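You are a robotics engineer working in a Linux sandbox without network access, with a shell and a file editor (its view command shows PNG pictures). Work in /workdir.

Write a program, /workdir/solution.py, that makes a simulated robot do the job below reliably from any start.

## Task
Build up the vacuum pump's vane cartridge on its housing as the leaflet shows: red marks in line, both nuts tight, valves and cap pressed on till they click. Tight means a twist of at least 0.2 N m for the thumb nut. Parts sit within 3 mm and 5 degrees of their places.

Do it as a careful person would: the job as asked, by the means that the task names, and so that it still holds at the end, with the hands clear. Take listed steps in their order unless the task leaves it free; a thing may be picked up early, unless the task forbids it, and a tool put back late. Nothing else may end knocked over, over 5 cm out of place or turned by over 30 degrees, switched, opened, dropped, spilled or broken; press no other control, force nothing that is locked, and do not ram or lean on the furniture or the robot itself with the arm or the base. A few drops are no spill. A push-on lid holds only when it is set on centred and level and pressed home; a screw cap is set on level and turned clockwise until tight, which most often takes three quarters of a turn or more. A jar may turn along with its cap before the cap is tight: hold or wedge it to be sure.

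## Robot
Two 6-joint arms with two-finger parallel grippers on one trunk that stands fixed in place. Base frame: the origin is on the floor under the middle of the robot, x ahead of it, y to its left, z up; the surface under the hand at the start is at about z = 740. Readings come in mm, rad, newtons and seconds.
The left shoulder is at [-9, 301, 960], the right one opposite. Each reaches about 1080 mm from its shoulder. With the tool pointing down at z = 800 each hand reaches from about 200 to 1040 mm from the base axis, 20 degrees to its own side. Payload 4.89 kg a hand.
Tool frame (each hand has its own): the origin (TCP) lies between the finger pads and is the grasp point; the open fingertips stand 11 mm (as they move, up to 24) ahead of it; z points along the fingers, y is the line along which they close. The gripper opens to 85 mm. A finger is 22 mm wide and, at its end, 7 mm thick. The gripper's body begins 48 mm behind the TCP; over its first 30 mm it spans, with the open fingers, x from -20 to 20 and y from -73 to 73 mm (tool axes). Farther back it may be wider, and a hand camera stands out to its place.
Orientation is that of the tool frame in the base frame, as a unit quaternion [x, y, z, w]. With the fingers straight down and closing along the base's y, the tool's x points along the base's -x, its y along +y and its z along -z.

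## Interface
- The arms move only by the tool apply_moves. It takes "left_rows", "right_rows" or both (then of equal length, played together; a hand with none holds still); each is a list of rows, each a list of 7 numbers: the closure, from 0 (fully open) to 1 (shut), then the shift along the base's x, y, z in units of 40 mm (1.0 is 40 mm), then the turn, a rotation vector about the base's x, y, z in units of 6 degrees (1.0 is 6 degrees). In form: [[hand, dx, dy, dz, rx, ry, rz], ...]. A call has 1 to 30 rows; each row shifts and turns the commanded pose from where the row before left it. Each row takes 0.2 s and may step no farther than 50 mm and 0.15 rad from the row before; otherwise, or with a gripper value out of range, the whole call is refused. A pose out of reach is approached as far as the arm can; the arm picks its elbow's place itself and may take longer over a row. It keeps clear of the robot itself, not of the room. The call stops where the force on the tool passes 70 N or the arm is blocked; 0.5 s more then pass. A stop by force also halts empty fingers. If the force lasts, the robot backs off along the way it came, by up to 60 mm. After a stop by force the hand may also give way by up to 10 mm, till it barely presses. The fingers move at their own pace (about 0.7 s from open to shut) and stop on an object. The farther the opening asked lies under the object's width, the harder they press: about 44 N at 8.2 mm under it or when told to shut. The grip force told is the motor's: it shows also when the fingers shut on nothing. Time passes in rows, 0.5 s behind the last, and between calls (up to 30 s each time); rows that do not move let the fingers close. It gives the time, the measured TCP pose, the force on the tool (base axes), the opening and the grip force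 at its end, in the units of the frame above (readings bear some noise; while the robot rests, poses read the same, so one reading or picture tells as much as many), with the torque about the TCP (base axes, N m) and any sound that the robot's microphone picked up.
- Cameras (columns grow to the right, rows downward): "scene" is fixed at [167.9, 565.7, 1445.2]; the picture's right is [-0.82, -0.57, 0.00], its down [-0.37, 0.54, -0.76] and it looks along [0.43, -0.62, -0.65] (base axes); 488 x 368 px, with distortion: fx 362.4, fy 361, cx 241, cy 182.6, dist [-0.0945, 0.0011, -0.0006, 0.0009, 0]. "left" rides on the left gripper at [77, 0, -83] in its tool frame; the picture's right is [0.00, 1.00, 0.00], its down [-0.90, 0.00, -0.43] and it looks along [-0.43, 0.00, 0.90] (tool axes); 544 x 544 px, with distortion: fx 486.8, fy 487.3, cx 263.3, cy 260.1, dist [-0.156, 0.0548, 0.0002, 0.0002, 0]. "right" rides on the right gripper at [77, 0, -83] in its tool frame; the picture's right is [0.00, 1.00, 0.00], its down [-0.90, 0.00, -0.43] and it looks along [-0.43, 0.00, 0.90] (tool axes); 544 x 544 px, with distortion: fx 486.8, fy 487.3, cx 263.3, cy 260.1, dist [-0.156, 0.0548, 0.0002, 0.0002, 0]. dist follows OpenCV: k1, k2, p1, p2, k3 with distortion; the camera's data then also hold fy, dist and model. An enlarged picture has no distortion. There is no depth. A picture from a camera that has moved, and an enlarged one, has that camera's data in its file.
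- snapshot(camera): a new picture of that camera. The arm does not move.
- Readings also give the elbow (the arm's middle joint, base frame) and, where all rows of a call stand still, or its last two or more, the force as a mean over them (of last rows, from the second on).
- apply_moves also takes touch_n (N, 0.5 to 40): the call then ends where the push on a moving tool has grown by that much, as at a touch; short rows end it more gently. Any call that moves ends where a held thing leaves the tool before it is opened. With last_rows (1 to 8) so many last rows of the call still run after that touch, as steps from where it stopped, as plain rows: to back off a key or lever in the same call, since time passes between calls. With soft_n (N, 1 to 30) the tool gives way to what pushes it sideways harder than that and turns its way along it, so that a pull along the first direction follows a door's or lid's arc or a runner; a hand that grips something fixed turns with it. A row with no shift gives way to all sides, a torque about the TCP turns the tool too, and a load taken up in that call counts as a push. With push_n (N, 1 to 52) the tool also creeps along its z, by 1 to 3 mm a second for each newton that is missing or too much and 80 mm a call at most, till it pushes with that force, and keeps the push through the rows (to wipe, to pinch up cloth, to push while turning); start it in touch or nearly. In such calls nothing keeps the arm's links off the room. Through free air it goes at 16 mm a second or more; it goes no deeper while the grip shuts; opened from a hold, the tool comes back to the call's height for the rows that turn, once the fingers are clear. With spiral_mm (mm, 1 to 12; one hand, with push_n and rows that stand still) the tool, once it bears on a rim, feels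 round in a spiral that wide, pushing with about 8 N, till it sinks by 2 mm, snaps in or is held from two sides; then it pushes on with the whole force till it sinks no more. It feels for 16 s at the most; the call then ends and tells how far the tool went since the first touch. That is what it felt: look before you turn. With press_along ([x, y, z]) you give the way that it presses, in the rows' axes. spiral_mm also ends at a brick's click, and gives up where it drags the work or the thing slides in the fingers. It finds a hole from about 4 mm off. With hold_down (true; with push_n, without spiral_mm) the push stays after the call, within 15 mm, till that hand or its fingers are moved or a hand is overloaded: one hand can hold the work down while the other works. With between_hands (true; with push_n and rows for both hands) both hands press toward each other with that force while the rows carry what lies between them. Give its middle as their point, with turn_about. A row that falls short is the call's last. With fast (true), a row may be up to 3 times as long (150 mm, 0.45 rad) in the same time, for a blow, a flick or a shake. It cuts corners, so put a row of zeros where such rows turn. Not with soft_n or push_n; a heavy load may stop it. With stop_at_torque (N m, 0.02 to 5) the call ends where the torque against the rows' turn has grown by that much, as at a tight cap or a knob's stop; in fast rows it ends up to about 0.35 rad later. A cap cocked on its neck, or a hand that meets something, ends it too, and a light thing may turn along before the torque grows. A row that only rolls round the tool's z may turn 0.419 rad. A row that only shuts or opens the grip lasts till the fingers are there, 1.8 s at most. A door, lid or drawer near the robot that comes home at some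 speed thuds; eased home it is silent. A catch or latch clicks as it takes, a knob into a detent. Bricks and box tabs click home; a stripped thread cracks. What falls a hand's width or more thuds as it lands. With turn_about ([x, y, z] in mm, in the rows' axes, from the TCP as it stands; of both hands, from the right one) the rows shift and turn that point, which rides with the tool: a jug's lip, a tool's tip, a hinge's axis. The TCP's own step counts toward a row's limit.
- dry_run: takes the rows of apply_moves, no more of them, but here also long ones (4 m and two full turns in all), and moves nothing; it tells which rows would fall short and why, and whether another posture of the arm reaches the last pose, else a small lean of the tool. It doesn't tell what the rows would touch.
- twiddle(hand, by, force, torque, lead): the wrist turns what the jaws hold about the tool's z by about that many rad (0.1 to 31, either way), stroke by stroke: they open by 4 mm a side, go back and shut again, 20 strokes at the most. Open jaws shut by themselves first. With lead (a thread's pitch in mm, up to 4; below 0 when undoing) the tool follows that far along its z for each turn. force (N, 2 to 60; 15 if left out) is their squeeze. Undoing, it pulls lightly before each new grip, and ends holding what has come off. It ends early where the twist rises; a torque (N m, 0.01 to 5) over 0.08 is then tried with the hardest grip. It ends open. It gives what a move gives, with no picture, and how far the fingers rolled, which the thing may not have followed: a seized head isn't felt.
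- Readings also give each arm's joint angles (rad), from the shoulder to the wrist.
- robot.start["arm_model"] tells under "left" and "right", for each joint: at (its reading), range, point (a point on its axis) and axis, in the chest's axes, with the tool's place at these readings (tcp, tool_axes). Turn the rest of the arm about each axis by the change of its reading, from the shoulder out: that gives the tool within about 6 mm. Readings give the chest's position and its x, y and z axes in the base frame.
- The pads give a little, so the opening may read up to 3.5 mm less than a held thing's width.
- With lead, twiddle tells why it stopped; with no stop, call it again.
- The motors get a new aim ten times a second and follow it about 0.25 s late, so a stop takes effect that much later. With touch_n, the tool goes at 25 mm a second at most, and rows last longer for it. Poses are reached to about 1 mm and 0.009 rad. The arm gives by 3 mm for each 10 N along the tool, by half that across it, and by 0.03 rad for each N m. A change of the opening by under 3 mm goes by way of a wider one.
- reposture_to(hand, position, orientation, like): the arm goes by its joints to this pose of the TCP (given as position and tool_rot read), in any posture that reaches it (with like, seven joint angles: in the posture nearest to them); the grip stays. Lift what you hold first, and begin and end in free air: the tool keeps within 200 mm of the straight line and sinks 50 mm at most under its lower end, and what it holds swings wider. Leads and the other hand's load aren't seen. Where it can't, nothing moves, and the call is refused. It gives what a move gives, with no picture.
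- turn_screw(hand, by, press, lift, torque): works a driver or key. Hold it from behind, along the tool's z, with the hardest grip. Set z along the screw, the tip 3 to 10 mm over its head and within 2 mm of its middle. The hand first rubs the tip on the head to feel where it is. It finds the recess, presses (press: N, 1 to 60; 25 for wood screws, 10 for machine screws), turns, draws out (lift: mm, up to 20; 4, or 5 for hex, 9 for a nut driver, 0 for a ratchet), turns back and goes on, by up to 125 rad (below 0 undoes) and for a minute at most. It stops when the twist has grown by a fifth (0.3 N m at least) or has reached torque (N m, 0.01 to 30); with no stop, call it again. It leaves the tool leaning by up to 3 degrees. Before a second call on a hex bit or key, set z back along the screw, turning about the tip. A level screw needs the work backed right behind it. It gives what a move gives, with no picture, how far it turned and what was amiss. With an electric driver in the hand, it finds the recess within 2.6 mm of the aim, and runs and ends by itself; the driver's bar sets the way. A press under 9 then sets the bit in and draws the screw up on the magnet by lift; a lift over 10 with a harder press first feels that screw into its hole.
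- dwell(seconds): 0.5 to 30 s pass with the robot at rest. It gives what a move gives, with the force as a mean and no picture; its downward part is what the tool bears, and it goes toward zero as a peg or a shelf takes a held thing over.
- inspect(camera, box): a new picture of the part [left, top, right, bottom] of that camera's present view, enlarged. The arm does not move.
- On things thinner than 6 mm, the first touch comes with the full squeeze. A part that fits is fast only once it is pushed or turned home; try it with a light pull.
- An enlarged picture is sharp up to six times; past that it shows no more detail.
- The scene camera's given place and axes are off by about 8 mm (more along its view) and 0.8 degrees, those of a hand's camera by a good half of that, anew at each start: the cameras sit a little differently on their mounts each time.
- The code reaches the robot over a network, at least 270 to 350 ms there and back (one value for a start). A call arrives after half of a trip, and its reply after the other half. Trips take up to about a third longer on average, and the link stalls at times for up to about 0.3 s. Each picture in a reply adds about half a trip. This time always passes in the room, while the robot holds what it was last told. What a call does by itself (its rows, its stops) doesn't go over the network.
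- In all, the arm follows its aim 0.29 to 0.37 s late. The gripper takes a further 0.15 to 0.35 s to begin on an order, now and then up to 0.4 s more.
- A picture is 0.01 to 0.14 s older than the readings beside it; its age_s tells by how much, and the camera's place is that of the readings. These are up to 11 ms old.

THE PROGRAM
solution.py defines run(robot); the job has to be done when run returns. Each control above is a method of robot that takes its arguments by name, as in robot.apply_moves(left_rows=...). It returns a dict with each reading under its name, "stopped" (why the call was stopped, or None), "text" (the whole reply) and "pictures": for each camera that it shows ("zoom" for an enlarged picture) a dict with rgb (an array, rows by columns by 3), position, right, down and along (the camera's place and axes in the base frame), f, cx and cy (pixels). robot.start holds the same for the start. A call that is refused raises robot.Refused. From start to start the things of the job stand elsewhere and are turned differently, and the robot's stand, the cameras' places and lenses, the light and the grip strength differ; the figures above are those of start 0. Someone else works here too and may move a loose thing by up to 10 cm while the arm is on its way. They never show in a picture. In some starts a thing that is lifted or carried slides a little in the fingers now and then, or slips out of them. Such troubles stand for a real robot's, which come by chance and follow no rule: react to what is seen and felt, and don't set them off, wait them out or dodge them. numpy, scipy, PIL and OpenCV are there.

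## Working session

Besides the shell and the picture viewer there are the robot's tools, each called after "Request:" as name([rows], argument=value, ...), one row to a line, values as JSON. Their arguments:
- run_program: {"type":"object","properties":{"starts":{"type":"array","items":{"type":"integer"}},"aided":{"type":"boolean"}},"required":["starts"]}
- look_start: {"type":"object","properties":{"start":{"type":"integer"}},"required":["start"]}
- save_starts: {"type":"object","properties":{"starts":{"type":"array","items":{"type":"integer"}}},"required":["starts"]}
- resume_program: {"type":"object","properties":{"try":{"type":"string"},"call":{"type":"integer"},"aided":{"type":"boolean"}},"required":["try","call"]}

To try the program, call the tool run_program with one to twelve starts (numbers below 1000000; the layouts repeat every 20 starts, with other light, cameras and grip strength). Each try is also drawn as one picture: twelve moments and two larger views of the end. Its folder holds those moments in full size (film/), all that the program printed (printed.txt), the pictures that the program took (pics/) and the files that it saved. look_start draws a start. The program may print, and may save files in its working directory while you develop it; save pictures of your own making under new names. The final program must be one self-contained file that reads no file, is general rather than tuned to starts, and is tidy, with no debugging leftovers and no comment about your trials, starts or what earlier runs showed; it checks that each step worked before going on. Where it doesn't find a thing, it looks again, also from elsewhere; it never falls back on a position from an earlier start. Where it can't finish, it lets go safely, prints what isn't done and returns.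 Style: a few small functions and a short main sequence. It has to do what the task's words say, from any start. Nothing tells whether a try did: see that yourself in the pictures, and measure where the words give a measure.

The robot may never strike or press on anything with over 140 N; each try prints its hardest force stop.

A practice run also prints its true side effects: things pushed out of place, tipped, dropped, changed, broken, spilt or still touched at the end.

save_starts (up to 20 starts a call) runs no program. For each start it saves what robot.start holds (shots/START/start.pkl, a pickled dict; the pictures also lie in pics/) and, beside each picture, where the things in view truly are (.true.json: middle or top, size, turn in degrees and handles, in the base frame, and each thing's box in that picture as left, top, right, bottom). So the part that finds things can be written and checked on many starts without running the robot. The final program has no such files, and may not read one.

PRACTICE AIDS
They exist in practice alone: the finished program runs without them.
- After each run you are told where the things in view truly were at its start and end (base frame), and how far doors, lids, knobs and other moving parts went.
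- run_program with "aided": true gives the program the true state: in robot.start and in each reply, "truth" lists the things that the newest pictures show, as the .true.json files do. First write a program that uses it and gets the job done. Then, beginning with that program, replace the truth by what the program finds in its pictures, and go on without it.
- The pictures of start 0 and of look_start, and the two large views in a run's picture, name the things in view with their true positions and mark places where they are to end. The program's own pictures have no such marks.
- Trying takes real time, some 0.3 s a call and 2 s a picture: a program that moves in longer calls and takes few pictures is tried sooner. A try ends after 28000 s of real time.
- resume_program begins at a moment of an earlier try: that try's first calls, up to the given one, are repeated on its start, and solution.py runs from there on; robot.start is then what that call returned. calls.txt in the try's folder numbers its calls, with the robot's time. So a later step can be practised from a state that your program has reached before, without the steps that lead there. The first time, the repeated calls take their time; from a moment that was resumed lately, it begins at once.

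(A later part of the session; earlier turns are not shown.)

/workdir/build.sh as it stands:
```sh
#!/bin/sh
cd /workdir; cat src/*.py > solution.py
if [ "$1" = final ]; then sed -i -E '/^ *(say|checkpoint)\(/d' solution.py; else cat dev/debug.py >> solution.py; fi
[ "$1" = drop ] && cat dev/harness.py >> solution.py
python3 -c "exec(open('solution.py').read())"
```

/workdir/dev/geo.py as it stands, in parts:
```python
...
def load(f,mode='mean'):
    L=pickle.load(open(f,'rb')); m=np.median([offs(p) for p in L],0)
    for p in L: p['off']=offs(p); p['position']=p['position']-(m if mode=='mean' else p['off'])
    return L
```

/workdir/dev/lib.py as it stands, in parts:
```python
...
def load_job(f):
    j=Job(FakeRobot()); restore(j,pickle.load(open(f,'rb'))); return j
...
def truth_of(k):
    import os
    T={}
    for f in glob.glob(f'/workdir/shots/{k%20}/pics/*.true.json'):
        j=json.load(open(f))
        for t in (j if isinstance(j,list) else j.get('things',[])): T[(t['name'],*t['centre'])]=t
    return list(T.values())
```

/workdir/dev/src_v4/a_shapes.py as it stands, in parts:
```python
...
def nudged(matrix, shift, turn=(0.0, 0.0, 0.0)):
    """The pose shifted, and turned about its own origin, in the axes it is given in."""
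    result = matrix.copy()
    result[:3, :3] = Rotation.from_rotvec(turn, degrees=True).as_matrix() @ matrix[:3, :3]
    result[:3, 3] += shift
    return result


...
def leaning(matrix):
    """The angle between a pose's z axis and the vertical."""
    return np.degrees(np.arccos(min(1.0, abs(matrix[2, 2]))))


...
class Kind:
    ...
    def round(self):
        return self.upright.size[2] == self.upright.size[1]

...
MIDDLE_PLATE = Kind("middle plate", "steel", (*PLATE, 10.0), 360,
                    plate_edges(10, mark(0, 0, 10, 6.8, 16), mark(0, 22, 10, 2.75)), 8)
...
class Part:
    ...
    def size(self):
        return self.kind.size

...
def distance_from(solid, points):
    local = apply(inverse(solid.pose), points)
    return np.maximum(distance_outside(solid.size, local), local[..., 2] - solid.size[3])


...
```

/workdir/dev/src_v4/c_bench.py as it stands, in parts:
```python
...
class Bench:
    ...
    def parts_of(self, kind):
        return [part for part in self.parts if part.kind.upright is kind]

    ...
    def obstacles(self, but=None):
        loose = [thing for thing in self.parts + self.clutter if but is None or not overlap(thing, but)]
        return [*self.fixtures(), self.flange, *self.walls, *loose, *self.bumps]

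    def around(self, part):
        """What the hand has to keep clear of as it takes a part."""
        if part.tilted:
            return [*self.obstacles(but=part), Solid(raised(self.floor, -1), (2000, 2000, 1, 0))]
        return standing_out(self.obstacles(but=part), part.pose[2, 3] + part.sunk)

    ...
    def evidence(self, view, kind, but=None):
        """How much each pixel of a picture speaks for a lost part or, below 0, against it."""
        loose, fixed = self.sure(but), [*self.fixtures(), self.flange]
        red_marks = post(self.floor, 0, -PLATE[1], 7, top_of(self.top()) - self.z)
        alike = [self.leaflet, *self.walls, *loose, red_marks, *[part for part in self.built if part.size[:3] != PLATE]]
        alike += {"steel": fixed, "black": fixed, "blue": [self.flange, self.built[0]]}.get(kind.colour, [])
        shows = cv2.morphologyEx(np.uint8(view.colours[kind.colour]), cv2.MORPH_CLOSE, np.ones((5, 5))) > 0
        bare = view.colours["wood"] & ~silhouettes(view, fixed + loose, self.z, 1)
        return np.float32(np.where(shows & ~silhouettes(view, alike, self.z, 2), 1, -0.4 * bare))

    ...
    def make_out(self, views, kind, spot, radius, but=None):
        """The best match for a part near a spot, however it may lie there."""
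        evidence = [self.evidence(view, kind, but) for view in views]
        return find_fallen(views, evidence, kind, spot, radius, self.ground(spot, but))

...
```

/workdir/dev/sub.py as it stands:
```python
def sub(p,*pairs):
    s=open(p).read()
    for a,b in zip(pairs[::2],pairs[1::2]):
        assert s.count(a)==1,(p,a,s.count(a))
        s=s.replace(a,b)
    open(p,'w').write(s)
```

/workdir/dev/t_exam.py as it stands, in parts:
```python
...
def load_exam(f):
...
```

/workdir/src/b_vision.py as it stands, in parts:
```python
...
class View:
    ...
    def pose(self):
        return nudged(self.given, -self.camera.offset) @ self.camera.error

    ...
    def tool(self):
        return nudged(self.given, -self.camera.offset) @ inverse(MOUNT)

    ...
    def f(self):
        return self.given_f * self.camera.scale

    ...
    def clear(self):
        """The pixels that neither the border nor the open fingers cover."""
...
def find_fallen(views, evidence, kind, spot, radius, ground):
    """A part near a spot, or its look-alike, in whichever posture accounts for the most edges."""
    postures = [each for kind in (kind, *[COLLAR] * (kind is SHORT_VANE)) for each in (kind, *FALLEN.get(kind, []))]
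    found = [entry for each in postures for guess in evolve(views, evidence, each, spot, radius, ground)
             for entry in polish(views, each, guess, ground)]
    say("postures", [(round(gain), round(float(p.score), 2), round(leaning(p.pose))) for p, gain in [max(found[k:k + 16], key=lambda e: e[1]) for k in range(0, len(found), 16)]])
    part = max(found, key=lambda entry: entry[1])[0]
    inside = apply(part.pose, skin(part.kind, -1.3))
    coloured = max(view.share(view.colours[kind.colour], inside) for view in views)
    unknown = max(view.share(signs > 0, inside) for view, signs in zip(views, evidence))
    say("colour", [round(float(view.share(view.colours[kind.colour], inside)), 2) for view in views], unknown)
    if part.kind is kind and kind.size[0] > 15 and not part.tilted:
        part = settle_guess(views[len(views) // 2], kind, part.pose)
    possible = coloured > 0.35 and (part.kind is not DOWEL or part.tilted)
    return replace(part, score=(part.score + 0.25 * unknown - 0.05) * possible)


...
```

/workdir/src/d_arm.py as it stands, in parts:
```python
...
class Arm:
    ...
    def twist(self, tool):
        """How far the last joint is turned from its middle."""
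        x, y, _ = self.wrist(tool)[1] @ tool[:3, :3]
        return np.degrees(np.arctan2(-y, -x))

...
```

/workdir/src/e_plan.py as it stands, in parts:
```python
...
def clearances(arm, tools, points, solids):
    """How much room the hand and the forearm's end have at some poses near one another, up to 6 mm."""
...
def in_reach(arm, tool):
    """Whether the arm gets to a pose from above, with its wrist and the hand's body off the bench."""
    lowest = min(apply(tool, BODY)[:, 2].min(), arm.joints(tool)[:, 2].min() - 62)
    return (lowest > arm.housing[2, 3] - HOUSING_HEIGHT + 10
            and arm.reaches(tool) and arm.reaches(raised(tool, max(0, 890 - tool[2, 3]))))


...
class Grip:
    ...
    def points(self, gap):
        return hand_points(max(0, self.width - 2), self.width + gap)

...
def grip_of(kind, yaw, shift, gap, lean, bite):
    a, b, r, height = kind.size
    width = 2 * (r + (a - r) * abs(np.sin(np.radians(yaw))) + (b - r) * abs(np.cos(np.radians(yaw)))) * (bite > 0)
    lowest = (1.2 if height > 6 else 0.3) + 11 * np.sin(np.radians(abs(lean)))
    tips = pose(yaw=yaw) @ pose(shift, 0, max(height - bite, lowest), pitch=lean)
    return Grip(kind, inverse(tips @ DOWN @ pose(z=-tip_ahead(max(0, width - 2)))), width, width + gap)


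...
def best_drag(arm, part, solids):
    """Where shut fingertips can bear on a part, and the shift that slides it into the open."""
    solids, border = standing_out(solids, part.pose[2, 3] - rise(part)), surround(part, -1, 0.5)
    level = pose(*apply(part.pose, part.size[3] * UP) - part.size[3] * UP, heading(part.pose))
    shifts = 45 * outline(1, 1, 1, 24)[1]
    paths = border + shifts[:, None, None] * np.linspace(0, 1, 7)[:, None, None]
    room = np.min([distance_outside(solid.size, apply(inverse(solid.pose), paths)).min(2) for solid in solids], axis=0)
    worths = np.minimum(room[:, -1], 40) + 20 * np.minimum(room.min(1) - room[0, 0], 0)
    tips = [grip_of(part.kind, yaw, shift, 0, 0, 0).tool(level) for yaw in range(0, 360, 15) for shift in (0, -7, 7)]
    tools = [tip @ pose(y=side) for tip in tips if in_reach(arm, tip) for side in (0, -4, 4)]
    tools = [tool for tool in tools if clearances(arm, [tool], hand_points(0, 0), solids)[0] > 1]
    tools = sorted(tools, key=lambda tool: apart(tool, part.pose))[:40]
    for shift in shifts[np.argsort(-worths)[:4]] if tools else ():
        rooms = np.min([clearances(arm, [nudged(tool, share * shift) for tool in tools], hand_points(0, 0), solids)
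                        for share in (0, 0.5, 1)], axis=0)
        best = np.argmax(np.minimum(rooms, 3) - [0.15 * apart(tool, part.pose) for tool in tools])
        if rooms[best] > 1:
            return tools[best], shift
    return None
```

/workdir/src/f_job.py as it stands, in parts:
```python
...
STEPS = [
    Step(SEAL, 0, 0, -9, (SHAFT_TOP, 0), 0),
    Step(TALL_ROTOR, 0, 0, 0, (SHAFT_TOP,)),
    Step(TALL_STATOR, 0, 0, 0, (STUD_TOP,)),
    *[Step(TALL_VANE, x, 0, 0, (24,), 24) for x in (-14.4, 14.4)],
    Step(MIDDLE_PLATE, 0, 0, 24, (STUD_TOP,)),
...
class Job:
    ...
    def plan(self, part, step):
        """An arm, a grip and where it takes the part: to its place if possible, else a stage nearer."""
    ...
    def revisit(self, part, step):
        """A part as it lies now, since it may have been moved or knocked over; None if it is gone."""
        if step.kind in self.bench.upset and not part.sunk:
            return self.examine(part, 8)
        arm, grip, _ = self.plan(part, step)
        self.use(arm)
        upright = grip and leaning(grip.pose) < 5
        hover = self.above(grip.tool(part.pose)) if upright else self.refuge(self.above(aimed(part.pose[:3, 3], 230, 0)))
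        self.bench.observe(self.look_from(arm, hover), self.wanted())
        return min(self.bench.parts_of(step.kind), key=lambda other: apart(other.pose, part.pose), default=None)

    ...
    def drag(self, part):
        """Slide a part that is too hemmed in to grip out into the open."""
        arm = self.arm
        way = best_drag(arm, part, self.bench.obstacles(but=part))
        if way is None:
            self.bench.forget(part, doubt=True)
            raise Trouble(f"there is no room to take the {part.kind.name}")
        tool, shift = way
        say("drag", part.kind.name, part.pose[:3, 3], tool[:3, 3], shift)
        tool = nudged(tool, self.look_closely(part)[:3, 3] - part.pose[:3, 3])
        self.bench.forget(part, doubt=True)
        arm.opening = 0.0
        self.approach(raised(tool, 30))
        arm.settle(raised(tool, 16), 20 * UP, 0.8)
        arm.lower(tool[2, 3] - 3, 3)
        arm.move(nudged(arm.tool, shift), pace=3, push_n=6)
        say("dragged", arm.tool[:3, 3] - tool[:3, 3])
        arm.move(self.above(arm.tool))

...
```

View /tmp/a.png

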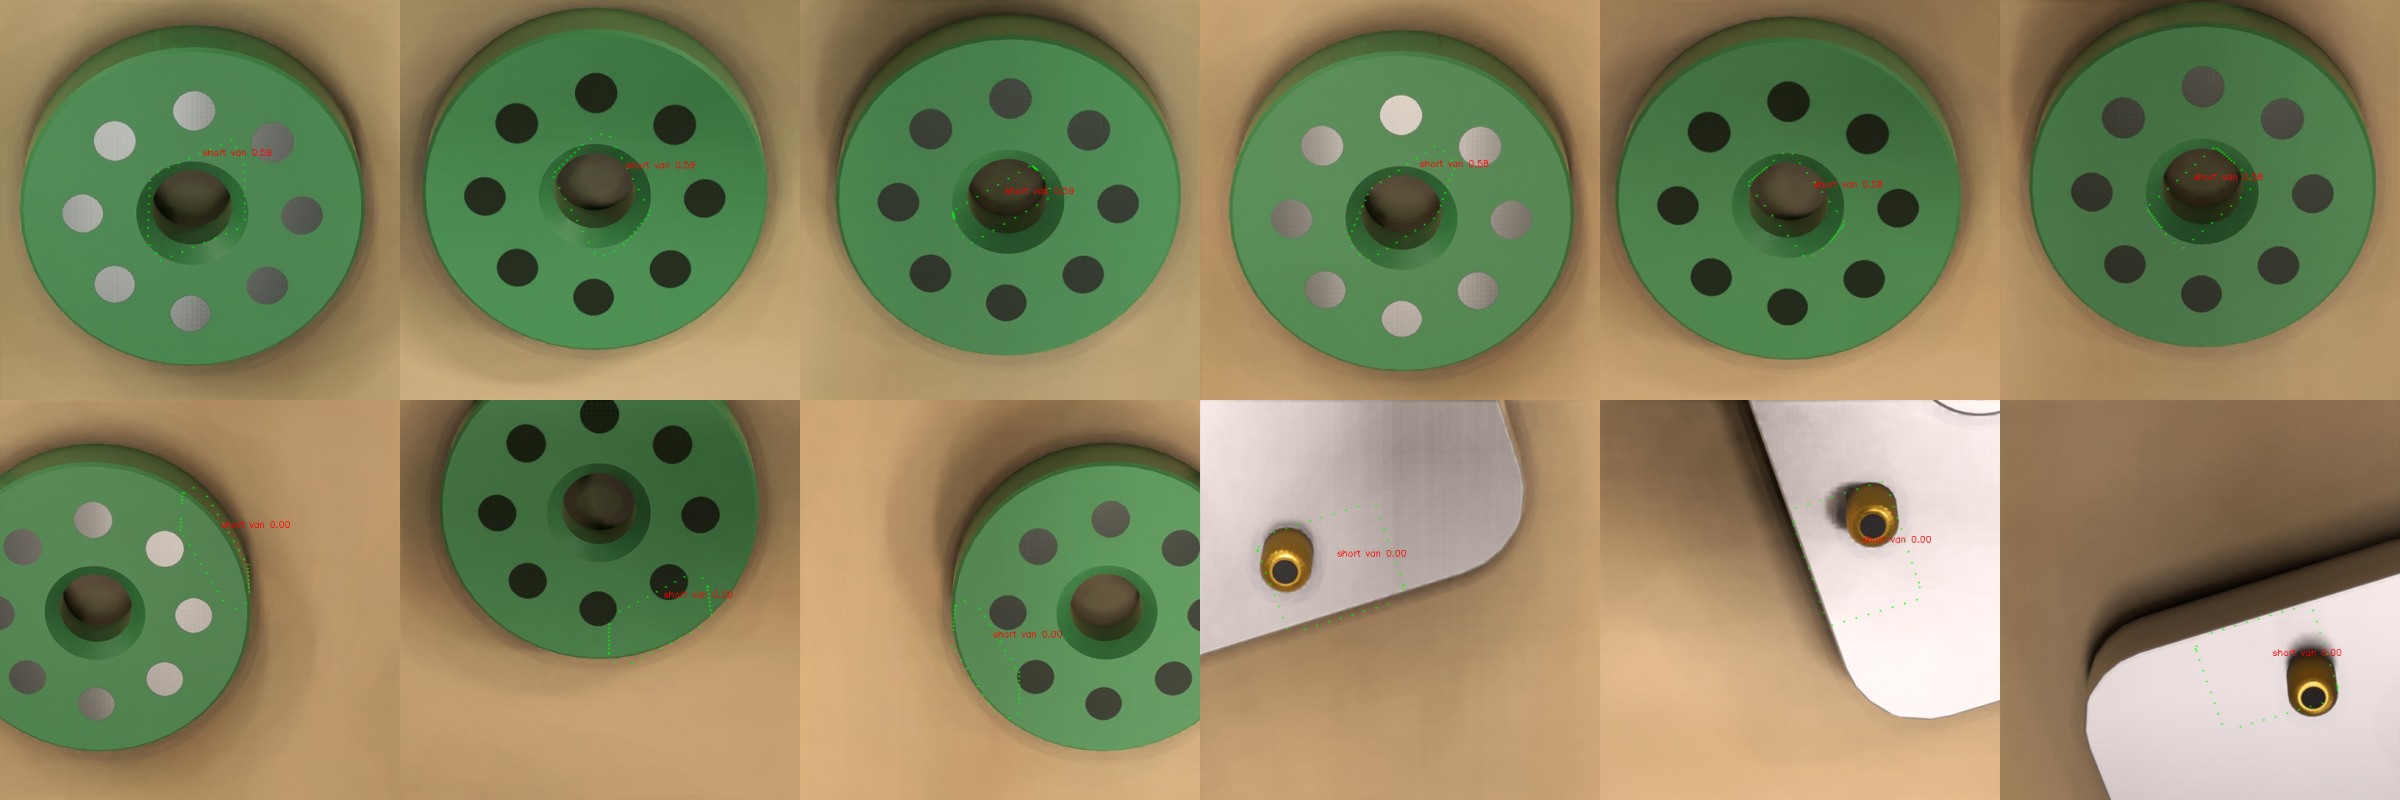

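```bash
cd /workdir && export OMP_NUM_THREADS=1 OPENBLAS_NUM_THREADS=1; cat > dev/t_exstat.py <<'E'
exec(open('/workdir/dev/t_exam.py').read().split("if __name__")[0])
import multiprocessing as mp
LOG=[]
def say(*a,**k): LOG.append(a)
def one(f):
    LOG.clear()
    j,part,radius,seen,truth,views=load_exam(f)
    if not views: return None
    seen=j.bench.make_out(views,part.kind.upright,part.middle,radius,part)
    post=[a for a in LOG if a[0]=='postures'][0][1]; col=[a for a in LOG if a[0]=='colour'][0]
    ts=[t for t in truth or [] if t['name']==seen.kind.name]
    d=min([np.linalg.norm(seen.middle-t['centre']) for t in ts],default=99)
    big=[np.round(c.size[:2]).tolist() for c in j.bench.clutter if distance_from(c,seen.middle*[1,1,0]+[0,0,740])<0]
    return (f[14:-4],seen.kind.name,seen.kind.height,round(leaning(seen.pose)),round(float(seen.score),2),max(post),max(col[1]),round(float(col[2]),2),round(d,1),big)
fs=[f for p in sys.argv[2:] for f in sorted(glob.glob('/workdir/runs/'+p+'/e*.pkl'))]
with mp.Pool(2) as P: R=[r for r in P.imap(one,fs) if r]
pickle.dump(R,open(sys.argv[1],'wb'))
E
ls runs/01[56]_*/e*.pkl | wc -l; time python3 dev/t_exstat.py /tmp/exstat.pkl '015_*' '016_*'
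```

```text
225
Still running in the background as job /tmp/bash_jobs.1000/7cb2f9b1794b (pid 30645).
```

```bash
cd /workdir; python3 - <<'E'
import pickle
R=pickle.load(open('/tmp/exstat.pkl','rb'))
print(len(R))
print('real, weak'); 
for r in sorted(R,key=lambda r:r[4]):
    if r[8]<8 and r[4]<0.85: print(r)
print('false, strong')
for r in sorted(R,key=lambda r:-r[4]):
    if r[8]>=8 and r[4]>0.35: print(r)
print('real with clutter', [(r[1],r[9]) for r in R if r[8]<8 and r[9]])
E
```

```text
225
real, weak
('016_start100/e0357', 'short vane', 12.5, 0, 0.57, (29, 0.62, 0), 1.0, 0.0, np.float64(4.3), [])
('016_start107/e0480', 'short vane', 12.5, 0, 0.57, (29, 0.73, 0), 1.0, 0.0, np.float64(3.3), [])
('016_start107/e0389', 'short vane', 15.6, 0, 0.59, (28, 0.64, 0), 0.96, 0.0, np.float64(5.4), [])
('016_start118/e0318', 'short vane', 15.6, 0, 0.63, (31, 0.68, 0), 1.0, 0.0, np.float64(5.4), [])
('016_start100/e0424', 'short vane', 15.6, 0, 0.64, (30, 0.69, 0), 1.0, 0.0, np.float64(6.4), [])
('016_start100/e0278', 'short vane', 15.6, 0, 0.68, (33, 0.73, 0), 1.0, 0.0, np.float64(6.4), [])
('015_start76/e0082', 'dowel pin', 5.0, 0, 0.69, (41, 0.52, 0), 0.94, 0.89, np.float64(1.0), [])
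('015_start73/e0266', 'dowel pin', 5.0, 0, 0.7, (79, 0.75, 0), 1.0, 0.0, np.float64(0.7), [])
('015_start69/e0134', 'short vane', 3.9, 0, 0.73, (48, 0.78, 0), 1.0, 0.0, np.float64(0.9), [])
('015_start78/e0132', 'dowel pin', 5.0, 0, 0.74, (44, 0.54, 0), 1.0, 1.0, np.float64(0.9), [[40.0, 2.0]])
('015_start61/e0115', 'dowel pin', 5.0, 35, 0.75, (54, 0.71, 35), 0.62, 0.33, np.float64(0.6), [])
('015_start78/e0236', 'dowel pin', 5.0, 0, 0.76, (43, 0.57, 0), 0.96, 0.96, np.float64(0.9), [[2.0, 41.0]])
('016_start118/e0956', 'short vane', 15.6, 0, 0.76, (52, 0.81, 0), 1.0, 0.0, np.float64(0.8), [])
('015_start69/e0174', 'dowel pin', 5.0, 18, 0.78, (55, 0.72, 18), 1.0, 0.46, np.float64(0.5), [])
('016_start118/e0425', 'short vane', 15.6, 0, 0.78, (54, 0.83, 0), 1.0, 0.0, np.float64(0.8), [])
('016_start118/e0810', 'short vane', 15.6, 0, 0.78, (55, 0.83, 0), 0.96, 0.0, np.float64(0.8), [])
('015_start73/e0206', 'dowel pin', 5.0, 20, 0.8, (65, 0.79, 20), 0.97, 0.22, np.float64(0.4), [])
('016_start118/e0295', 'short vane', 15.6, 0, 0.8, (55, 0.85, 0), 1.0, 0.0, np.float64(0.8), [])
('016_start118/e0372', 'short vane', 15.6, 0, 0.8, (55, 0.85, 0), 0.96, 0.0, np.float64(0.8), [])
('015_start61/e0152', 'dowel pin', 5.0, 5, 0.83, (68, 0.8, 5), 1.0, 0.3, np.float64(0.6), [])
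('015_start69/e0068', 'thumb nut', 24.9, 0, 0.83, (64, 0.63, 0), 1.0, 1.0, np.float64(0.7), [])
('015_start77/e0304', 'dowel pin', 5.0, 13, 0.83, (58, 0.74, 13), 0.9, 0.56, np.float64(0.4), [])
('016_start118/e0790', 'short vane', 15.6, 0, 0.83, (57, 0.88, 0), 0.96, 0.0, np.float64(0.8), [])
('015_start76/e0222', 'dowel pin', 5.0, 0, 0.84, (64, 0.67, 0), 0.94, 0.88, np.float64(0.3), [])
('016_start118/e0275', 'short vane', 15.6, 0, 0.84, (58, 0.89, 0), 0.96, 0.0, np.float64(0.8), [])
false, strong
('015_start63/e0129', 'exhaust valve', 12, 0, 1.19, (118, 0.99, 0), 1.0, 1.0, np.float64(421.8), [])
('015_start69/e0153', 'exhaust valve', 12, 0, 1.19, (115, 0.99, 0), 1.0, 1.0, 99, [])
('015_start77/e0074', 'exhaust valve', 12, 0, 1.19, (118, 0.99, 0), 1.0, 1.0, 99, [])
('015_start77/e0135', 'exhaust valve', 12, 0, 1.19, (119, 0.99, 0), 1.0, 1.0, 99, [])
('015_start60/e0152', 'exhaust valve', 12, 0, 1.18, (117, 0.98, 0), 1.0, 1.0, 99, [])
('015_start61/e0070', 'exhaust valve', 12, 0, 1.18, (117, 0.98, 0), 1.0, 1.0, 99, [])
('015_start70/e0204', 'exhaust valve', 12, 0, 1.18, (117, 0.98, 0), 1.0, 1.0, np.float64(290.6), [])
('015_start78/e0154', 'exhaust valve', 12, 0, 1.17, (116, 0.97, 0), 1.0, 1.0, 99, [])
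('015_start77/e0114', 'bearing cap', 12, 0, 1.15, (112, 0.96, 0), 0.96, 0.96, 99, [])
('015_start61/e0250', 'exhaust valve', 12, 0, 1.14, (171, 0.94, 0), 1.0, 1.0, 99, [])
('015_start65/e0145', 'exhaust valve', 12, 0, 1.14, (167, 0.94, 0), 1.0, 1.0, np.float64(146.8), [])
('015_start65/e0225', 'bearing cap', 12, 0, 1.14, (110, 0.96, 0), 0.92, 0.92, 99, [])
('015_start73/e0227', 'exhaust valve', 12, 0, 1.13, (167, 0.93, 0), 1.0, 1.0, np.float64(359.7), [])
('015_start60/e0250', 'bearing cap', 12, 0, 1.12, (108, 0.94, 0), 0.92, 0.92, 99, [])
('015_start68/e0102', 'bearing cap', 12, 0, 1.12, (110, 0.96, 0), 0.88, 0.88, 99, [])
('015_start69/e0192', 'bearing cap', 12, 0, 1.12, (105, 0.92, 0), 1.0, 1.0, 99, [])
('015_start60/e0231', 'exhaust valve', 12, 0, 1.11, (162, 0.91, 0), 1.0, 1.0, np.float64(180.4), [])
('015_start61/e0212', 'bearing cap', 12, 0, 1.1, (106, 0.94, 0), 0.83, 0.83, 99, [])
('015_start76/e0200', 'bearing cap', 12, 0, 1.1, (109, 0.94, 0), 0.83, 0.83, 99, [])
('015_start78/e0213', 'exhaust valve', 12, 0, 1.1, (158, 0.9, 0), 1.0, 1.0, 99, [])
('015_start70/e0067', 'bearing cap', 12, 0, 1.09, (165, 0.92, 0), 0.88, 0.88, 99, [])
('015_start63/e0087', 'bearing cap', 12, 0, 1.07, (161, 0.92, 0), 0.79, 0.83, 99, [])
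('015_start76/e0101', 'exhaust valve', 14, 0, 1.07, (106, 0.87, 0), 1.0, 1.0, 99, [])
('015_start77/e0094', 'thumb nut', 15, 0, 1.07, (117, 0.87, 0), 1.0, 1.0, np.float64(309.0), [])
('015_start78/e0090', 'bearing cap', 12, 0, 1.07, (153, 0.88, 0), 0.96, 0.96, 99, [])
('015_start71/e0159', 'bearing cap', 12, 0, 1.04, (155, 0.88, 0), 0.79, 0.83, 99, [])
('015_start73/e0113', 'bearing cap', 24.3, 0, 1.02, (137, 0.82, 0), 1.0, 1.0, 99, [])
('015_start65/e0164', 'thumb nut', 15, 0, 1.0, (106, 0.8, 0), 1.0, 1.0, np.float64(97.2), [])
('015_start68/e0160', 'exhaust valve', 14, 0, 0.92, (83, 0.72, 0), 1.0, 1.0, 99, [])
('015_start71/e0068', 'thumb nut', 15, 25, 0.89, (76, 0.78, 25), 1.0, 0.62, np.float64(219.1), [])
('015_start69/e0110', 'exhaust valve', 14, 0, 0.85, (58, 0.65, 0), 1.0, 1.0, 99, [])
('015_start60/e0088', 'thumb nut', 24.9, 0, 0.84, (88, 0.64, 0), 1.0, 1.0, np.float64(340.3), [[16.0, 10.0]])
('015_start68/e0232', 'dowel pin', 5.0, 0, 0.76, (46, 0.58, 0), 0.89, 0.89, np.float64(13.8), [[37.0, 7.0]])
('015_start65/e0087', 'dowel pin', 5.0, 0, 0.64, (59, 0.69, 0), 1.0, 0.0, np.float64(89.9), [])
('016_start107/e0304', 'short vane', 15.6, 18, 0.64, (6, 0.5, 18), 0.75, 0.75, 99, [[23.0, 23.0]])
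('016_start118/e0569', 'short vane', 15.6, 18, 0.61, (6, 0.5, 18), 0.67, 0.67, np.float64(472.6), [[24.0, 23.0]])
('016_start107/e0287', 'short vane', 15.6, 15, 0.6, (6, 0.46, 15), 0.75, 0.75, 99, [[23.0, 23.0]])
('016_start107/e0318', 'short vane', 15.6, 17, 0.6, (6, 0.48, 17), 0.58, 0.67, 99, [[23.0, 23.0]])
('016_start107/e0293', 'short vane', 15.6, 18, 0.59, (6, 0.47, 18), 0.67, 0.67, 99, [[23.0, 23.0]])
('016_start118/e0586', 'short vane', 15.6, 14, 0.58, (8, 0.49, 14), 0.54, 0.54, np.float64(471.4), [[24.0, 23.0]])
('015_start77/e0214', 'dowel pin', 5.0, 0, 0.56, (33, 0.61, 0), 0.69, 0.0, np.float64(159.8), [])
('016_start118/e0599', 'short vane', 15.6, 17, 0.56, (4, 0.42, 17), 0.75, 0.75, np.float64(469.6), [[24.0, 23.0]])
('016_start107/e0659', 'short vane', 15.6, 0, 0.54, (25, 0.59, 0), 0.88, 0.0, np.float64(15.1), [])
('016_start107/e0540', 'short vane', 12.5, 0, 0.5, (26, 0.55, 0), 0.83, 0.0, np.float64(13.5), [])
('015_start71/e0107', 'dowel pin', 84.0, 19, 0.42, (18, 0.47, 19), 1.0, 0.0, np.float64(67.9), [])
('016_start107/e0575', 'short vane', 3.9, 0, 0.38, (10, 0.43, 0), 0.62, 0.0, np.float64(92.9), [])
('016_start107/e0607', 'short vane', 3.9, 0, 0.36, (8, 0.41, 0), 0.67, 0.0, np.float64(93.0), [])
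real with clutter [('short vane', [[7.0, 8.0]]), ('tall vane', [[12.0, 7.0]]), ('tall vane', [[12.0, 7.0]]), ('short vane', [[7.0, 8.0]]), ('tall vane', [[20.0, 15.0]]), ('short vane', [[7.0, 8.0]]), ('dowel pin', [[41.0, 2.0]]), ('dowel pin', [[39.0, 2.0]]), ('tall vane', [[6.0, 12.0]]), ('tall vane', [[12.0, 6.0]]), ('short vane', [[8.0, 7.0]]), ('dowel pin', [[2.0, 28.0]]), ('dowel pin', [[2.0, 36.0]]), ('dowel pin', [[10.0, 2.0]]), ('short vane', [[7.0, 7.0]]), ('tall vane', [[12.0, 7.0]]), ('short vane', [[8.0, 7.0]]), ('short vane', [[8.0, 7.0]]), ('tall vane', [[2.0, 8.0]]), ('dowel pin', [[40.0, 2.0]]), ('short vane', [[8.0, 7.0]]), ('short vane', [[8.0, 7.0]]), ('dowel pin', [[2.0, 41.0]]), ('short vane', [[6.0, 8.0]]), ('short vane', [[6.0, 7.0]]), ('short vane', [[6.0, 7.0]]), ('short vane', [[6.0, 6.0]]), ('short vane', [[7.0, 7.0]]), ('short vane', [[7.0, 7.0]])]
```

```bash
cd /workdir && export OMP_NUM_THREADS=1 OPENBLAS_NUM_THREADS=1; python3 - <<'E'
exec(open('dev/sub.py').read())
sub('src/b_vision.py','    part = max(found, key=lambda entry: entry[1])[0]\n','    part, gain = max(found, key=lambda entry: entry[1])\n',
'possible = coloured > 0.35 and','possible = gain > 20 and coloured > 0.35 and')
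sub('src/c_bench.py','''        alike += {"steel"''','''        alike += [thing for thing in self.clutter if min(thing.size[:2]) > kind.size[0] + 12]
        alike += {"steel"''')
sub('src/f_job.py','if step.kind in self.bench.upset and not part.sunk:','if (step.kind in self.bench.upset or part.score < 0.7) and not part.sunk:')
E
python3 - <<'E'
exec(open('/workdir/dev/lib.py').read())
j=load_job(sorted(glob.glob('runs/015_start77/state_*.pkl'))[0]); b=j.bench; b.bumps=[]; b.doubts=[]
p=b.parts_of(MIDDLE_PLATE)[0]; a=j.arms[1]
print([t for t in truth_of(17) if 'plate' in t['name'] or 'leaf' in t['name']])
near=b.around(p)
for lean in (0,12,22,30,40):
  for yaw in (0,180):
    for sg in (1,-1):
      for shift in (-36,36):
        g=grip_of(p.kind,yaw,shift,5,sg*lean,8); t=g.tool(p.pose)
        if t[0,3]<p.pose[0,3]-30 and t[0,2]>=-0.01: print(yaw,shift,sg*lean,t[:3,3].round(),in_reach(a,t),round(a.twist(t)),[ (i,round(float(r),1)) for i,s in enumerate(near) if (r:=clearances(a,[t],g.points(5),[s])[0])<6])
print(b.leaflet.pose.round(2), best_drag(a,p,b.obstacles(p)))
E
```

```text
[{'name': 'middle plate', 'centre': [924.0, 216.0, 745.0], 'size': [96.0, 58.0, 10.0], 'yaw': 3.0, 'tilt': 0, 'foot_top_z': [740.0, 750.0], 'box': [311, 433, 365, 497]}]
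0 -36 0 [886. 213. 762.] True 8 [(0, -5.8)]
0 -36 0 [886. 213. 762.] True 8 [(0, -5.8)]
180 36 0 [886. 213. 762.] False -172 [(0, -5.8)]
180 36 0 [886. 213. 762.] False -172 [(0, -5.8)]
0 -36 -12 [882. 213. 763.] True 9 [(0, -5.9)]
180 36 12 [882. 213. 763.] False -171 [(0, -5.9)]
0 -36 -22 [879. 213. 764.] True 9 [(0, -5.8)]
180 36 22 [879. 213. 764.] False -171 [(0, -5.8)]
0 -36 -30 [876. 213. 764.] True 8 [(0, -4.1)]
180 36 30 [876. 213. 764.] False -172 [(0, -4.1)]
0 -36 -40 [873. 213. 764.] True 8 [(0, 2.5)]
180 36 40 [873. 213. 764.] False -172 [(0, 2.5)]
[[   0.02    0.5    -0.87 1085.13]
 [  -1.      0.01   -0.01  -61.01]
 [   0.      0.87    0.5   778.76]
 [   0.      0.      0.      1.  ]] (array([[ -1.  ,  -0.06,   0.  , 921.94],
       [ -0.06,   1.  ,   0.  , 215.29],
       [ -0.  ,   0.  ,  -1.  , 774.11],
       [  0.  ,   0.  ,   0.  ,   1.  ]]), array([26.77, 36.17,  0.  ]))
```

```bash
cd /workdir && export OMP_NUM_THREADS=1 OPENBLAS_NUM_THREADS=1; python3 - <<'E'
exec(open('dev/sub.py').read())
sub('src/e_plan.py','worths = np.minimum(room[:, -1], 40) + 20 * np.minimum(room.min(1) - room[0, 0], 0)','worths = np.minimum(room[:, -1], 70) + 20 * np.minimum(room.min(1) - room[0, 0], 0) - 0.2 * shifts[:, 0]')
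sub('src/f_job.py','pace=3, push_n=6)','pace=3, push_n=6 if part.size[0] < 20 else 20)')
E
python3 - <<'E'
exec(open('/workdir/dev/lib.py').read())
j=load_job(sorted(glob.glob('runs/015_start77/state_*.pkl'))[0]); b=j.bench; b.bumps=[]; b.doubts=[]
p=b.parts_of(MIDDLE_PLATE)[0]; a=j.arms[1]
t0=time.time(); t,s=best_drag(a,p,b.obstacles(p)); print(t[:3,3],s,time.time()-t0)
p.pose=nudged(p.pose,s); a,g,goal=j.plan(p,STEPS[5]); print(a.side,g.pose[:3,3],leaning(g.pose),goal is STEPS[5])
E
cat dev/t_mock.py | head -50
```

```text
[921.94 215.29 774.11] [-28.01  35.22   0.  ] 1.131502389907837
left [ 0.    0.   21.68] 0.0 True
exec(open('/workdir/dev/lib.py').read())
def say(*a,**k):
    if VERB: print(f'{R.t:.0f}s',*a)
VERB=len(sys.argv)>2
class Mock(FakeRobot):
    def __init__(s,k):
        super().__init__(k); s.t=0; s.n=0; s.T={}; s.w={'left':85.3,'right':85.3}; s.obj=0
        for h in s.w:
            s.T[h]=pose(*s.start[h+'_position']); s.T[h][:3,:3]=Rotation.from_quat(s.start[h+'_tool_rot']).as_matrix()
    def rep(s,text='',stopped=None):
        r={'text':text,'stopped':stopped,'t':s.t}; s.n+=1
        for h in s.w: r[h+'_position']=s.T[h][:3,3].copy(); r[h+'_tool_rot']=Rotation.from_matrix(s.T[h][:3,:3]).as_quat(); r[h+'_width']=s.w[h]
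        return r
    def apply_moves(s,left_rows=None,right_rows=None,**o):
        h='left' if left_rows else 'right'; rows=left_rows or right_rows
        assert 0<len(rows)<=30
        for r in rows:
            assert np.linalg.norm(r[1:4])*40<=50.01 and np.radians(np.linalg.norm(r[4:])*6)<=.15 and 0<=r[0]<=1,r
            s.T[h]=nudged(s.T[h],np.array(r[1:4])*40,np.array(r[4:])*6)
            w=85.3*(1-r[0]); s.w[h]=max(w,s.obj-1) 
            if w>s.obj>0 and s.closed: s.obj=0
            s.closed=w<s.obj
            s.t+=max(.2,np.linalg.norm(r[1:4])*40/25*('touch_n' in o))
        s.t+=.95
        return s.rep('snap' if o.get('touch_n',0)>20 else '')
    def pic(s,h):
        c=s.T[h]@MOUNT; s.t+=.6
        return dict(rgb=np.zeros((544,544,3),np.uint8),f=486.,cx=272.,cy=272.,position=c[:3,3],right=c[:3,0],down=c[:3,1],along=c[:3,2])
    def snapshot(s,camera): return {'pictures':{camera:s.pic(camera)}}
    def inspect(s,camera,box): assert box[0]>=0 and box[2]<=544; return {'pictures':{'zoom':s.pic(camera)}}
    def twiddle(s,hand,**k): s.t+=50; s.obj=0; s.w[hand]=33; return s.rep('','the twist at the wrist rose to the torque asked for')
k=sys.argv[1]; d=glob.glob(f'runs/00[78]_start{k}')[0]
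V,T,H=calibrated_log(d); R=Mock(k); R.closed=False
j=Job(R); j.bench=b=Bench(H,V)
for a in j.arms: a.housing=H
for v in V: b.observe(v,j.wanted())
for v in calibrated_log(d,True): b.search_top(v,b.flange,[SHORT_VANE])
shows_colour=lambda *a:True; identify=lambda v,f,g:Part(f[0],g,.8)
Bench.observe=Bench.search_top=Bench.watch_rotor=lambda *a:None
refind=lambda v,k,g,*a:Part(k,g,.8); fit=lambda v,k,g,*a:Part(k,g,.8); find_over=lambda v,k,g,*a:Part(k,g,.8)
_pick=Job.pick
def pick(s,part,grip): R.obj=grip.width; R.closed=False; _pick(s,part,grip)
Job.pick=pick
t0=time.time()
for st in STEPS:
    t=R.t;n=R.n;c=time.time(); j.complete(j.todo[0]); j.todo.pop(0); print(st.kind.name,j.arm.side,f'{R.t-t:.0f}s',R.n-n,f'cpu {time.time()-c:.1f}')
j.withdraw(); print(R.t,R.n)
```

```bash
cd /workdir && for d in runs/013_* runs/016_*; do echo -n "$d: "; grep -E "== step|TEST|cpu" $d/printed.txt | tail -2 | awk '{printf "%s %s %s %s | ", $2,$4,$5,$6}'; echo; done; grep -h "lowered" runs/016_*/printed.txt | awk '$4>1.6 && $4<9 {print $4}' | sort -n | tr '\n' ' '
```

```text
runs/013_start21: 
runs/013_start22: 
runs/013_start23: 2385s step 19 exhaust | 2622s 291.06   | 
runs/013_start24: 
runs/013_start25: 
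runs/013_start26: 
runs/013_start27: 1440s step 19 exhaust | 1499s 166.48   | 
runs/013_start29: 
runs/013_start30: 
runs/013_start32: 1638s step 19 exhaust | 1703s 155.77   | 
runs/013_start33: 
runs/013_start35: 
runs/016_start100: 2033s step 19 exhaust | 2081s 300.06   | 
runs/016_start101: 1250s step 19 exhaust | 1292s 103.74   | 
runs/016_start102: 1129s step 19 exhaust | 1170s 83.53   | 
runs/016_start103: 1338s step 19 exhaust | 1397s 139.98   | 
runs/016_start104: 1284s step 19 exhaust | 1324s 123.57   | 
runs/016_start107: 485s step 9 short | 1656s 417.30   | 
runs/016_start109: 1230s step 19 exhaust | 1273s 109.05   | 
runs/016_start110: 572s step 8 short | 2218s 192.39   | 
runs/016_start112: 1148s step 19 exhaust | 1184s 102.75   | 
runs/016_start113: 1470s step 19 exhaust | 1509s 154.33   | 
runs/016_start115: 448s step 8 short | 1089s 191.75   | 
runs/016_start118: 847s step 9 short | 2594s 942.63   | 
1.80 2.10 2.10 2.80 4.30 4.40 4.40 4.40 4.40 4.40 4.50 4.50 4.60 4.60 4.60 4.60 4.70 4.80 4.90 5.00 5.00 5.10 5.20 5.20 5.20 5.23 5.30 5.30 5.30 5.40 5.40 5.40 5.40 5.40 5.50 5.50 5.60 5.60 5.60 5.70 5.70 5.70 5.70 5.90 5.95 6.93 7.10 7.50 8.13 
```

```bash
cd /workdir && export OMP_NUM_THREADS=1 OPENBLAS_NUM_THREADS=1; sed -i 's/^TESTS, LIMIT = .*/TESTS, LIMIT = [0, 1, 3, 3, 3, 6, 8, 8, 8, 10, 11, 13, 15, 17, 18], 1050/' dev/harness.py && python3 dev/t_mock.py 9 | tail -3 && ./build.sh drop
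```

```text
the shaft seal is no longer there
numpy/_core/fromnumeric.py:3860: RuntimeWarning: Mean of empty slice.
  return _methods._mean(a, axis=axis, dtype=dtype,
numpy/_core/_methods.py:136: RuntimeWarning: invalid value encountered in divide
  ret = um.true_divide(
Traceback (most recent call last):
  File "/workdir/dev/t_mock.py", line 46, in <module>
    t=R.t;n=R.n;c=time.time(); j.complete(j.todo[0]); j.todo.pop(0); print(st.kind.name,j.arm.side,f'{R.t-t:.0f}s',R.n-n,f'cpu {time.time()-c:.1f}')
                               ~~~~~~~~~~^^^^^^^^^^^
  File "/workdir/src/f_job.py", line 491, in complete
    troubled, goal = False, self.fetch(step)
                            ~~~~~~~~~~^^^^^^
  File "/workdir/src/f_job.py", line 253, in fetch
    part = self.revisit(self.locate(step.kind), step)
                        ~~~~~~~~~~~^^^^^^^^^^^
  File "/workdir/src/f_job.py", line 206, in locate
    raise Missing(f"no {kind.name} can be found")
Missing: no shaft seal can be found
```

```bash
cd /workdir && export OMP_NUM_THREADS=1 OPENBLAS_NUM_THREADS=1; sed -i 's/^_pick=Job.pick$/Job.examine=lambda s,p,r:(print("examine",p.kind.name,round(p.score,2)),p)[1]\n_pick=Job.pick/' dev/t_mock.py; python3 dev/t_mock.py 9 | tail -26 | tr '\n' ';' ; ./build.sh drop
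```

```text
examine shaft seal 0.66;Traceback (most recent call last):
  File "/workdir/dev/t_mock.py", line 47, in <module>
    t=R.t;n=R.n;c=time.time(); j.complete(j.todo[0]); j.todo.pop(0); print(st.kind.name,j.arm.side,f'{R.t-t:.0f}s',R.n-n,f'cpu {time.time()-c:.1f}')
                               ~~~~~~~~~~^^^^^^^^^^^
  File "/workdir/src/f_job.py", line 492, in complete
    if goal is step and self.check(step, self.put(step)):
                        ~~~~~~~~~~^^^^^^^^^^^^^^^^^^^^^^
  File "/workdir/src/f_job.py", line 455, in check
    if not proud and (shows_colour(view, Part(step.kind, seat), expected=True) if felt else there and not step.finish):
                      ~~~~~~~~~~~~^^^^^^^^^^^^^^^^^^^^^^^^^^^^^^^^^^^^^^^^^^^^
TypeError: <lambda>() got an unexpected keyword argument 'expected'
```

Request:
run_program(starts=[120,121,123,125,126,128,131,134,136,137,138,139], aided=true)

```text
start 120: the program ran to its end; ended at 1329 s after 510 calls; force stops 0; side effects: none; picture: runs/017_start120/film.png
truly, at the start (base frame, mm): shaft seal middle [790.0, -171.0, 744.0], turned 15.0 degrees; tall rotor middle [780.0, -56.0, 752.0], turned -8.0 degrees; tall stator middle [534.0, 112.0, 752.0], turned -99.0 degrees; tall vane middle [728.0, -206.0, 764.0], turned -90.0 degrees; tall vane middle [728.0, -242.0, 764.0], turned -90.0 degrees; short rotor middle [660.0, 210.0, 748.0], turned -47.0 degrees; short stator middle [565.0, 302.0, 748.0], turned -32.0 degrees; short vane middle [629.0, -102.0, 748.0], turned -17.0 degrees; short vane middle [653.0, -1.0, 748.0], turned 47.0 degrees; middle plate middle [658.0, 77.0, 745.0], turned 112.0 degrees; end cover middle [544.0, -347.0, 749.0], turned 80.0 degrees; dowel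 pin middle [764.0, -224.0, 794.0], turned -90.0 degrees; spacer collar middle [575.0, -249.0, 745.0], turned -172.0 degrees; dowel pin middle [764.0, -296.0, 794.0], turned -90.0 degrees; spacer collar middle [508.0, -437.0, 745.0], turned 32.0 degrees; thumb nut middle [501.0, -75.0, 747.0], turned -77.0 degrees
truly, at the end (base frame, mm): shaft seal middle [786.0, -154.0, 744.0], turned 20.0 degrees; tall rotor middle [779.0, -55.0, 752.0], turned -23.0 degrees; tall stator middle [577.0, 139.0, 752.0], turned -104.0 degrees; tall vane middle [475.0, -223.0, 752.0], turned -80.0 degrees; short rotor middle [682.0, 148.0, 748.0], turned -94.0 degrees; short stator middle [565.0, 302.0, 748.0], turned -32.0 degrees; short vane middle [629.0, -102.0, 748.0], turned -17.0 degrees; middle plate middle [658.0, 76.0, 745.0], turned 112.0 degrees; end cover middle [543.0, -347.0, 749.0], turned 81.0 degrees; dowel pin middle [764.0, -224.0, 794.0], turned -90.0 degrees; spacer collar middle [575.0, -249.0, 745.0], turned -172.0 degrees; dowel pin middle [764.0, -296.0, 794.0], turned -90.0 degrees; spacer collar middle [512.0, -381.0, 757.0], turned 47.0 degrees; thumb nut middle [501.0, -75.0, 747.0], turned -77.0 degrees; exhaust valve middle [628.0, -430.0, 746.0], turned -40.0 degrees; thumb nut middle [770.0, -391.0, 747.0], turned 99.0 degrees
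 1298s search spacer collar [((8, 8, 8, 10), array([ 574., -249.,  739.]), 0.61)] [v75] T:[([575.0, -249.0, 745.0], 0), ([512.0, -381.0, 757.0], 0)]
c498 1304s search spacer collar [((8, 8, 8, 10), array([ 573., -249.,  739.]), 0.74)] [[506.0, -393.0, 744.0]] [v76] T:[([575.0, -249.0, 745.0], 0), ([512.0, -381.0, 757.0], 0)]
c500 1304s search spacer collar [((8, 8, 8, 10), array([ 573., -249.,  739.]), 0.74)] [v77] T:[([575.0, -249.0, 745.0], 0), ([512.0, -381.0, 757.0], 0)]
c502 1311s search spacer collar [((8, 8, 8, 10), array([ 573., -249.,  739.]), 0.74)] [] [v78] T:[([575.0, -249.0, 745.0], 0), ([512.0, -381.0, 757.0], 0)]
c503 1311s search spacer collar [((8, 8, 8, 10), array([ 573., -249.,  739.]), 0.74)] [v79] T:[([575.0, -249.0, 745.0], 0), ([512.0, -381.0, 757.0], 0)]
c504 1311s search spacer collar [((8, 8, 8, 10), array([ 573., -249.,  739.]), 0.74)] [v80] T:[([575.0, -249.0, 745.0], 0), ([512.0, -381.0, 757.0], 0)]
c506 1319s search spacer collar [((8, 8, 8, 10), array([ 573., -249.,  739.]), 0.74)] [[772.0, -77.0, 744.0]] [v81] T:[([575.0, -249.0, 745.0], 0), ([512.0, -381.0, 757.0], 0)]
c508 1319s search spacer collar [((8, 8, 8, 10), array([ 573., -249.,  739.]), 0.74)] [v82] T:[([575.0, -249.0, 745.0], 0), ([512.0, -381.0, 757.0], 0)]
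c508 1319s RESULT spacer collar MISSING 455 [([575.0, -249.0, 745.0], 0), ([512.0, -381.0, 757.0], 0)] 
c510 1329s cpu 335.74 
............................................................................................................................................................................................................................................................................................................................................................................................................................................................................................................................................................................................................................................................................................................................................................................................................................................................................................................................................................................................................................................................................................................................................

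start 121: the program ran to its end; ended at 1168 s after 413 calls; force stops 0; side effects: none; picture: runs/017_start121/film.png
truly, at the start (base frame, mm): shaft seal middle [511.0, 52.0, 744.0], turned -141.0 degrees; tall rotor middle [698.0, 191.0, 752.0], turned -34.0 degrees; tall stator middle [625.0, 95.0, 752.0], turned 154.0 degrees; tall vane middle [728.0, -206.0, 764.0], turned -90.0 degrees; tall vane middle [728.0, -242.0, 764.0], turned -90.0 degrees; short rotor middle [716.0, 271.0, 748.0], turned -143.0 degrees; short stator middle [600.0, 207.0, 748.0], turned 88.0 degrees; short vane middle [649.0, -221.0, 748.0], turned 38.0 degrees; short vane middle [711.0, -121.0, 760.0], turned 88.0 degrees; middle plate middle [746.0, 74.0, 745.0], turned 77.0 degrees; end cover middle [597.0, -81.0, 749.0], turned -57.0 degrees; dowel pin middle [764.0, -224.0, 794.0], turned -90.0 degrees; spacer collar middle [495.0, 147.0, 745.0], turned 174.0 degrees; dowel pin middle [764.0, -296.0, 794.0], turned -90.0 degrees; spacer collar middle [802.0, -131.0, 745.0], turned -57.0 degrees; thumb nut middle [585.0, -356.0, 747.0], turned -56.0 degrees
truly, at the end (base frame, mm): shaft seal middle [485.0, 60.0, 744.0], turned -120.0 degrees; tall rotor middle [698.0, 191.0, 752.0], turned -34.0 degrees; tall stator middle [625.0, 95.0, 752.0], turned 154.0 degrees; tall vane middle [563.0, -211.0, 752.0], turned 99.0 degrees; tall vane middle [728.0, -242.0, 764.0], turned -90.0 degrees; short rotor middle [716.0, 271.0, 748.0], turned -143.0 degrees; short stator middle [600.0, 207.0, 748.0], turned 88.0 degrees; short vane middle [375.0, -401.0, 748.0], turned 57.0 degrees; short vane middle [712.0, -117.0, 760.0], turned 89.0 degrees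; middle plate middle [746.0, 74.0, 745.0], turned 77.0 degrees; end cover middle [597.0, -81.0, 749.0], turned -57.0 degrees; dowel pin middle [764.0, -224.0, 794.0], turned 36.0 degrees; spacer collar middle [561.0, 149.0, 745.0], turned -135.0 degrees; dowel pin middle [764.0, -296.0, 794.0], turned -90.0 degrees; spacer collar middle [802.0, -131.0, 745.0], turned -57.0 degrees; thumb nut middle [588.0, -354.0, 747.0], turned -48.0 degrees
-99.0, 782.0], 90), ([764.0, -296.0, 794.0], 0)]
c383 1063s search dowel pin [((2.5, 2.5, 2.5, 84.0), array([ 763., -296.,  752.]), 1.0)] [v47] T:[([721.0, -99.0, 782.0], 90), ([764.0, -296.0, 794.0], 0)]
c389 1081s postures [(-14, 0.31, 8), (42, 0.58, 0)] 
c389 1081s colour [0.86, 0.67, 0.72] 0.32 
c389 1081s examined dowel pin [ 740.62 -138.82  744.53] 29.00 5.00 [721.24 -98.65 782.03] 0 0.61 [e389] T:[([721.0, -99.0, 782.0], 90), ([764.0, -296.0, 794.0], 0)]
c395 1108s postures [(-1, 0.37, 1), (52, 0.63, 0)] 
c395 1108s colour [0.83, 0.82, 0.8] 0.16 
c395 1108s examined dowel pin [721.24 -98.65 782.03] 8 5.00 [720.9  -98.54 782.03] 0 0.62 [e395] T:[([721.0, -99.0, 782.0], 90), ([764.0, -296.0, 794.0], 0)]
c395 1108s plan (42.0, 2.5, 0.5, 5.0) [720.9  -98.54 779.53] 84.59 right turn direct 
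c399 1130s gripped 4.60 room 6.00 grip [-17.54   0.    50.15] 42 18.00 slip [-1.08  0.06 -1.89] 
c399 1130s could go in directly 
c402 1140s in hand 4.60 [-2.23 -0.24 -1.99] [ 0.02 -2.04 -0.09] 0.39 [v48]
c404 1147s off by [-0.18  0.47  0.23] [ 0.04 -0.06  0.14] 
c405 1150s lowered 0.34 
c409 1158s plan (2.5, 2.5, 2.5, 84.0) [ 763.12 -223.52  751.93] 140.02 right plain direct 
c411 1162s look dowel pin 84.00 right [ 763.12 -223.52  751.93] [ 0.92 -0.21  0.  ] 0.57 [v49]
c411 1162s RESULT dowel pin OK 226 [([764.0, -224.0, 794.0], 180), ([764.0, -296.0, 794.0], 0)] 
c413 1168s cpu 364.13 
............................................................................................................................................................................................................................................................................................................................................................................................................................................................................................................................................................................................................................................................................................................................................................................................................................................................................................................................................................................................................................................................................................................................................

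start 123: the program ran to its end; ended at 1120 s after 583 calls; force stops 0; side effects: none; picture: runs/017_start123/film.png
truly, at the start (base frame, mm): shaft seal middle [802.0, -173.0, 744.0], turned 113.0 degrees; tall rotor middle [553.0, 241.0, 752.0], turned 148.0 degrees; tall stator middle [607.0, 116.0, 752.0], turned -117.0 degrees; tall vane middle [728.0, -206.0, 764.0], turned -90.0 degrees; tall vane middle [728.0, -242.0, 764.0], turned -90.0 degrees; short rotor middle [418.0, 7.0, 748.0], turned 120.0 degrees; short stator middle [684.0, 261.0, 748.0], turned -80.0 degrees; short vane middle [609.0, 33.0, 748.0], turned 173.0 degrees; short vane middle [618.0, -385.0, 748.0], turned -127.0 degrees; middle plate middle [732.0, 139.0, 745.0], turned -83.0 degrees; end cover middle [539.0, -260.0, 749.0], turned 90.0 degrees; dowel pin middle [764.0, -224.0, 794.0], turned -90.0 degrees; spacer collar middle [567.0, -30.0, 745.0], turned -11.0 degrees; dowel pin middle [764.0, -296.0, 794.0], turned -90.0 degrees; spacer collar middle [516.0, -127.0, 745.0], turned -140.0 degrees; thumb nut middle [800.0, -17.0, 747.0], turned -38.0 degrees
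truly, at the end (base frame, mm): shaft seal middle [802.0, -173.0, 744.0], turned 113.0 degrees; tall rotor middle [553.0, 241.0, 752.0], turned 148.0 degrees; tall stator middle [607.0, 116.0, 752.0], turned -117.0 degrees; tall vane middle [750.0, -237.0, 759.0], turned -61.0 degrees; short rotor middle [418.0, 7.0, 748.0], turned 120.0 degrees; short stator middle [684.0, 261.0, 748.0], turned -80.0 degrees; short vane middle [486.0, 185.0, 742.0], turned -7.0 degrees; middle plate middle [732.0, 139.0, 745.0], turned -83.0 degrees; end cover middle [539.0, -260.0, 749.0], turned 94.0 degrees; spacer collar middle [567.0, -30.0, 745.0], turned -11.0 degrees; spacer collar middle [516.0, -127.0, 745.0], turned -140.0 degrees; thumb nut middle [800.0, -17.0, 747.0], turned -38.0 degrees; exhaust valve middle [777.0, -77.0, 746.0], turned -58.0 degrees; thumb nut middle [636.0, -192.0, 747.0], turned -125.0 degrees; exhaust valve middle [375.0, -206.0, 746.0], turned 100.0 degrees; bearing cap middle [640.0, 80.0, 746.0], turned 112.0 degrees
 [] [] [v110] T:[([802.0, -173.0, 744.0], 0)]
c548 1059s search shaft seal [] [] [v111] T:[([802.0, -173.0, 744.0], 0)]
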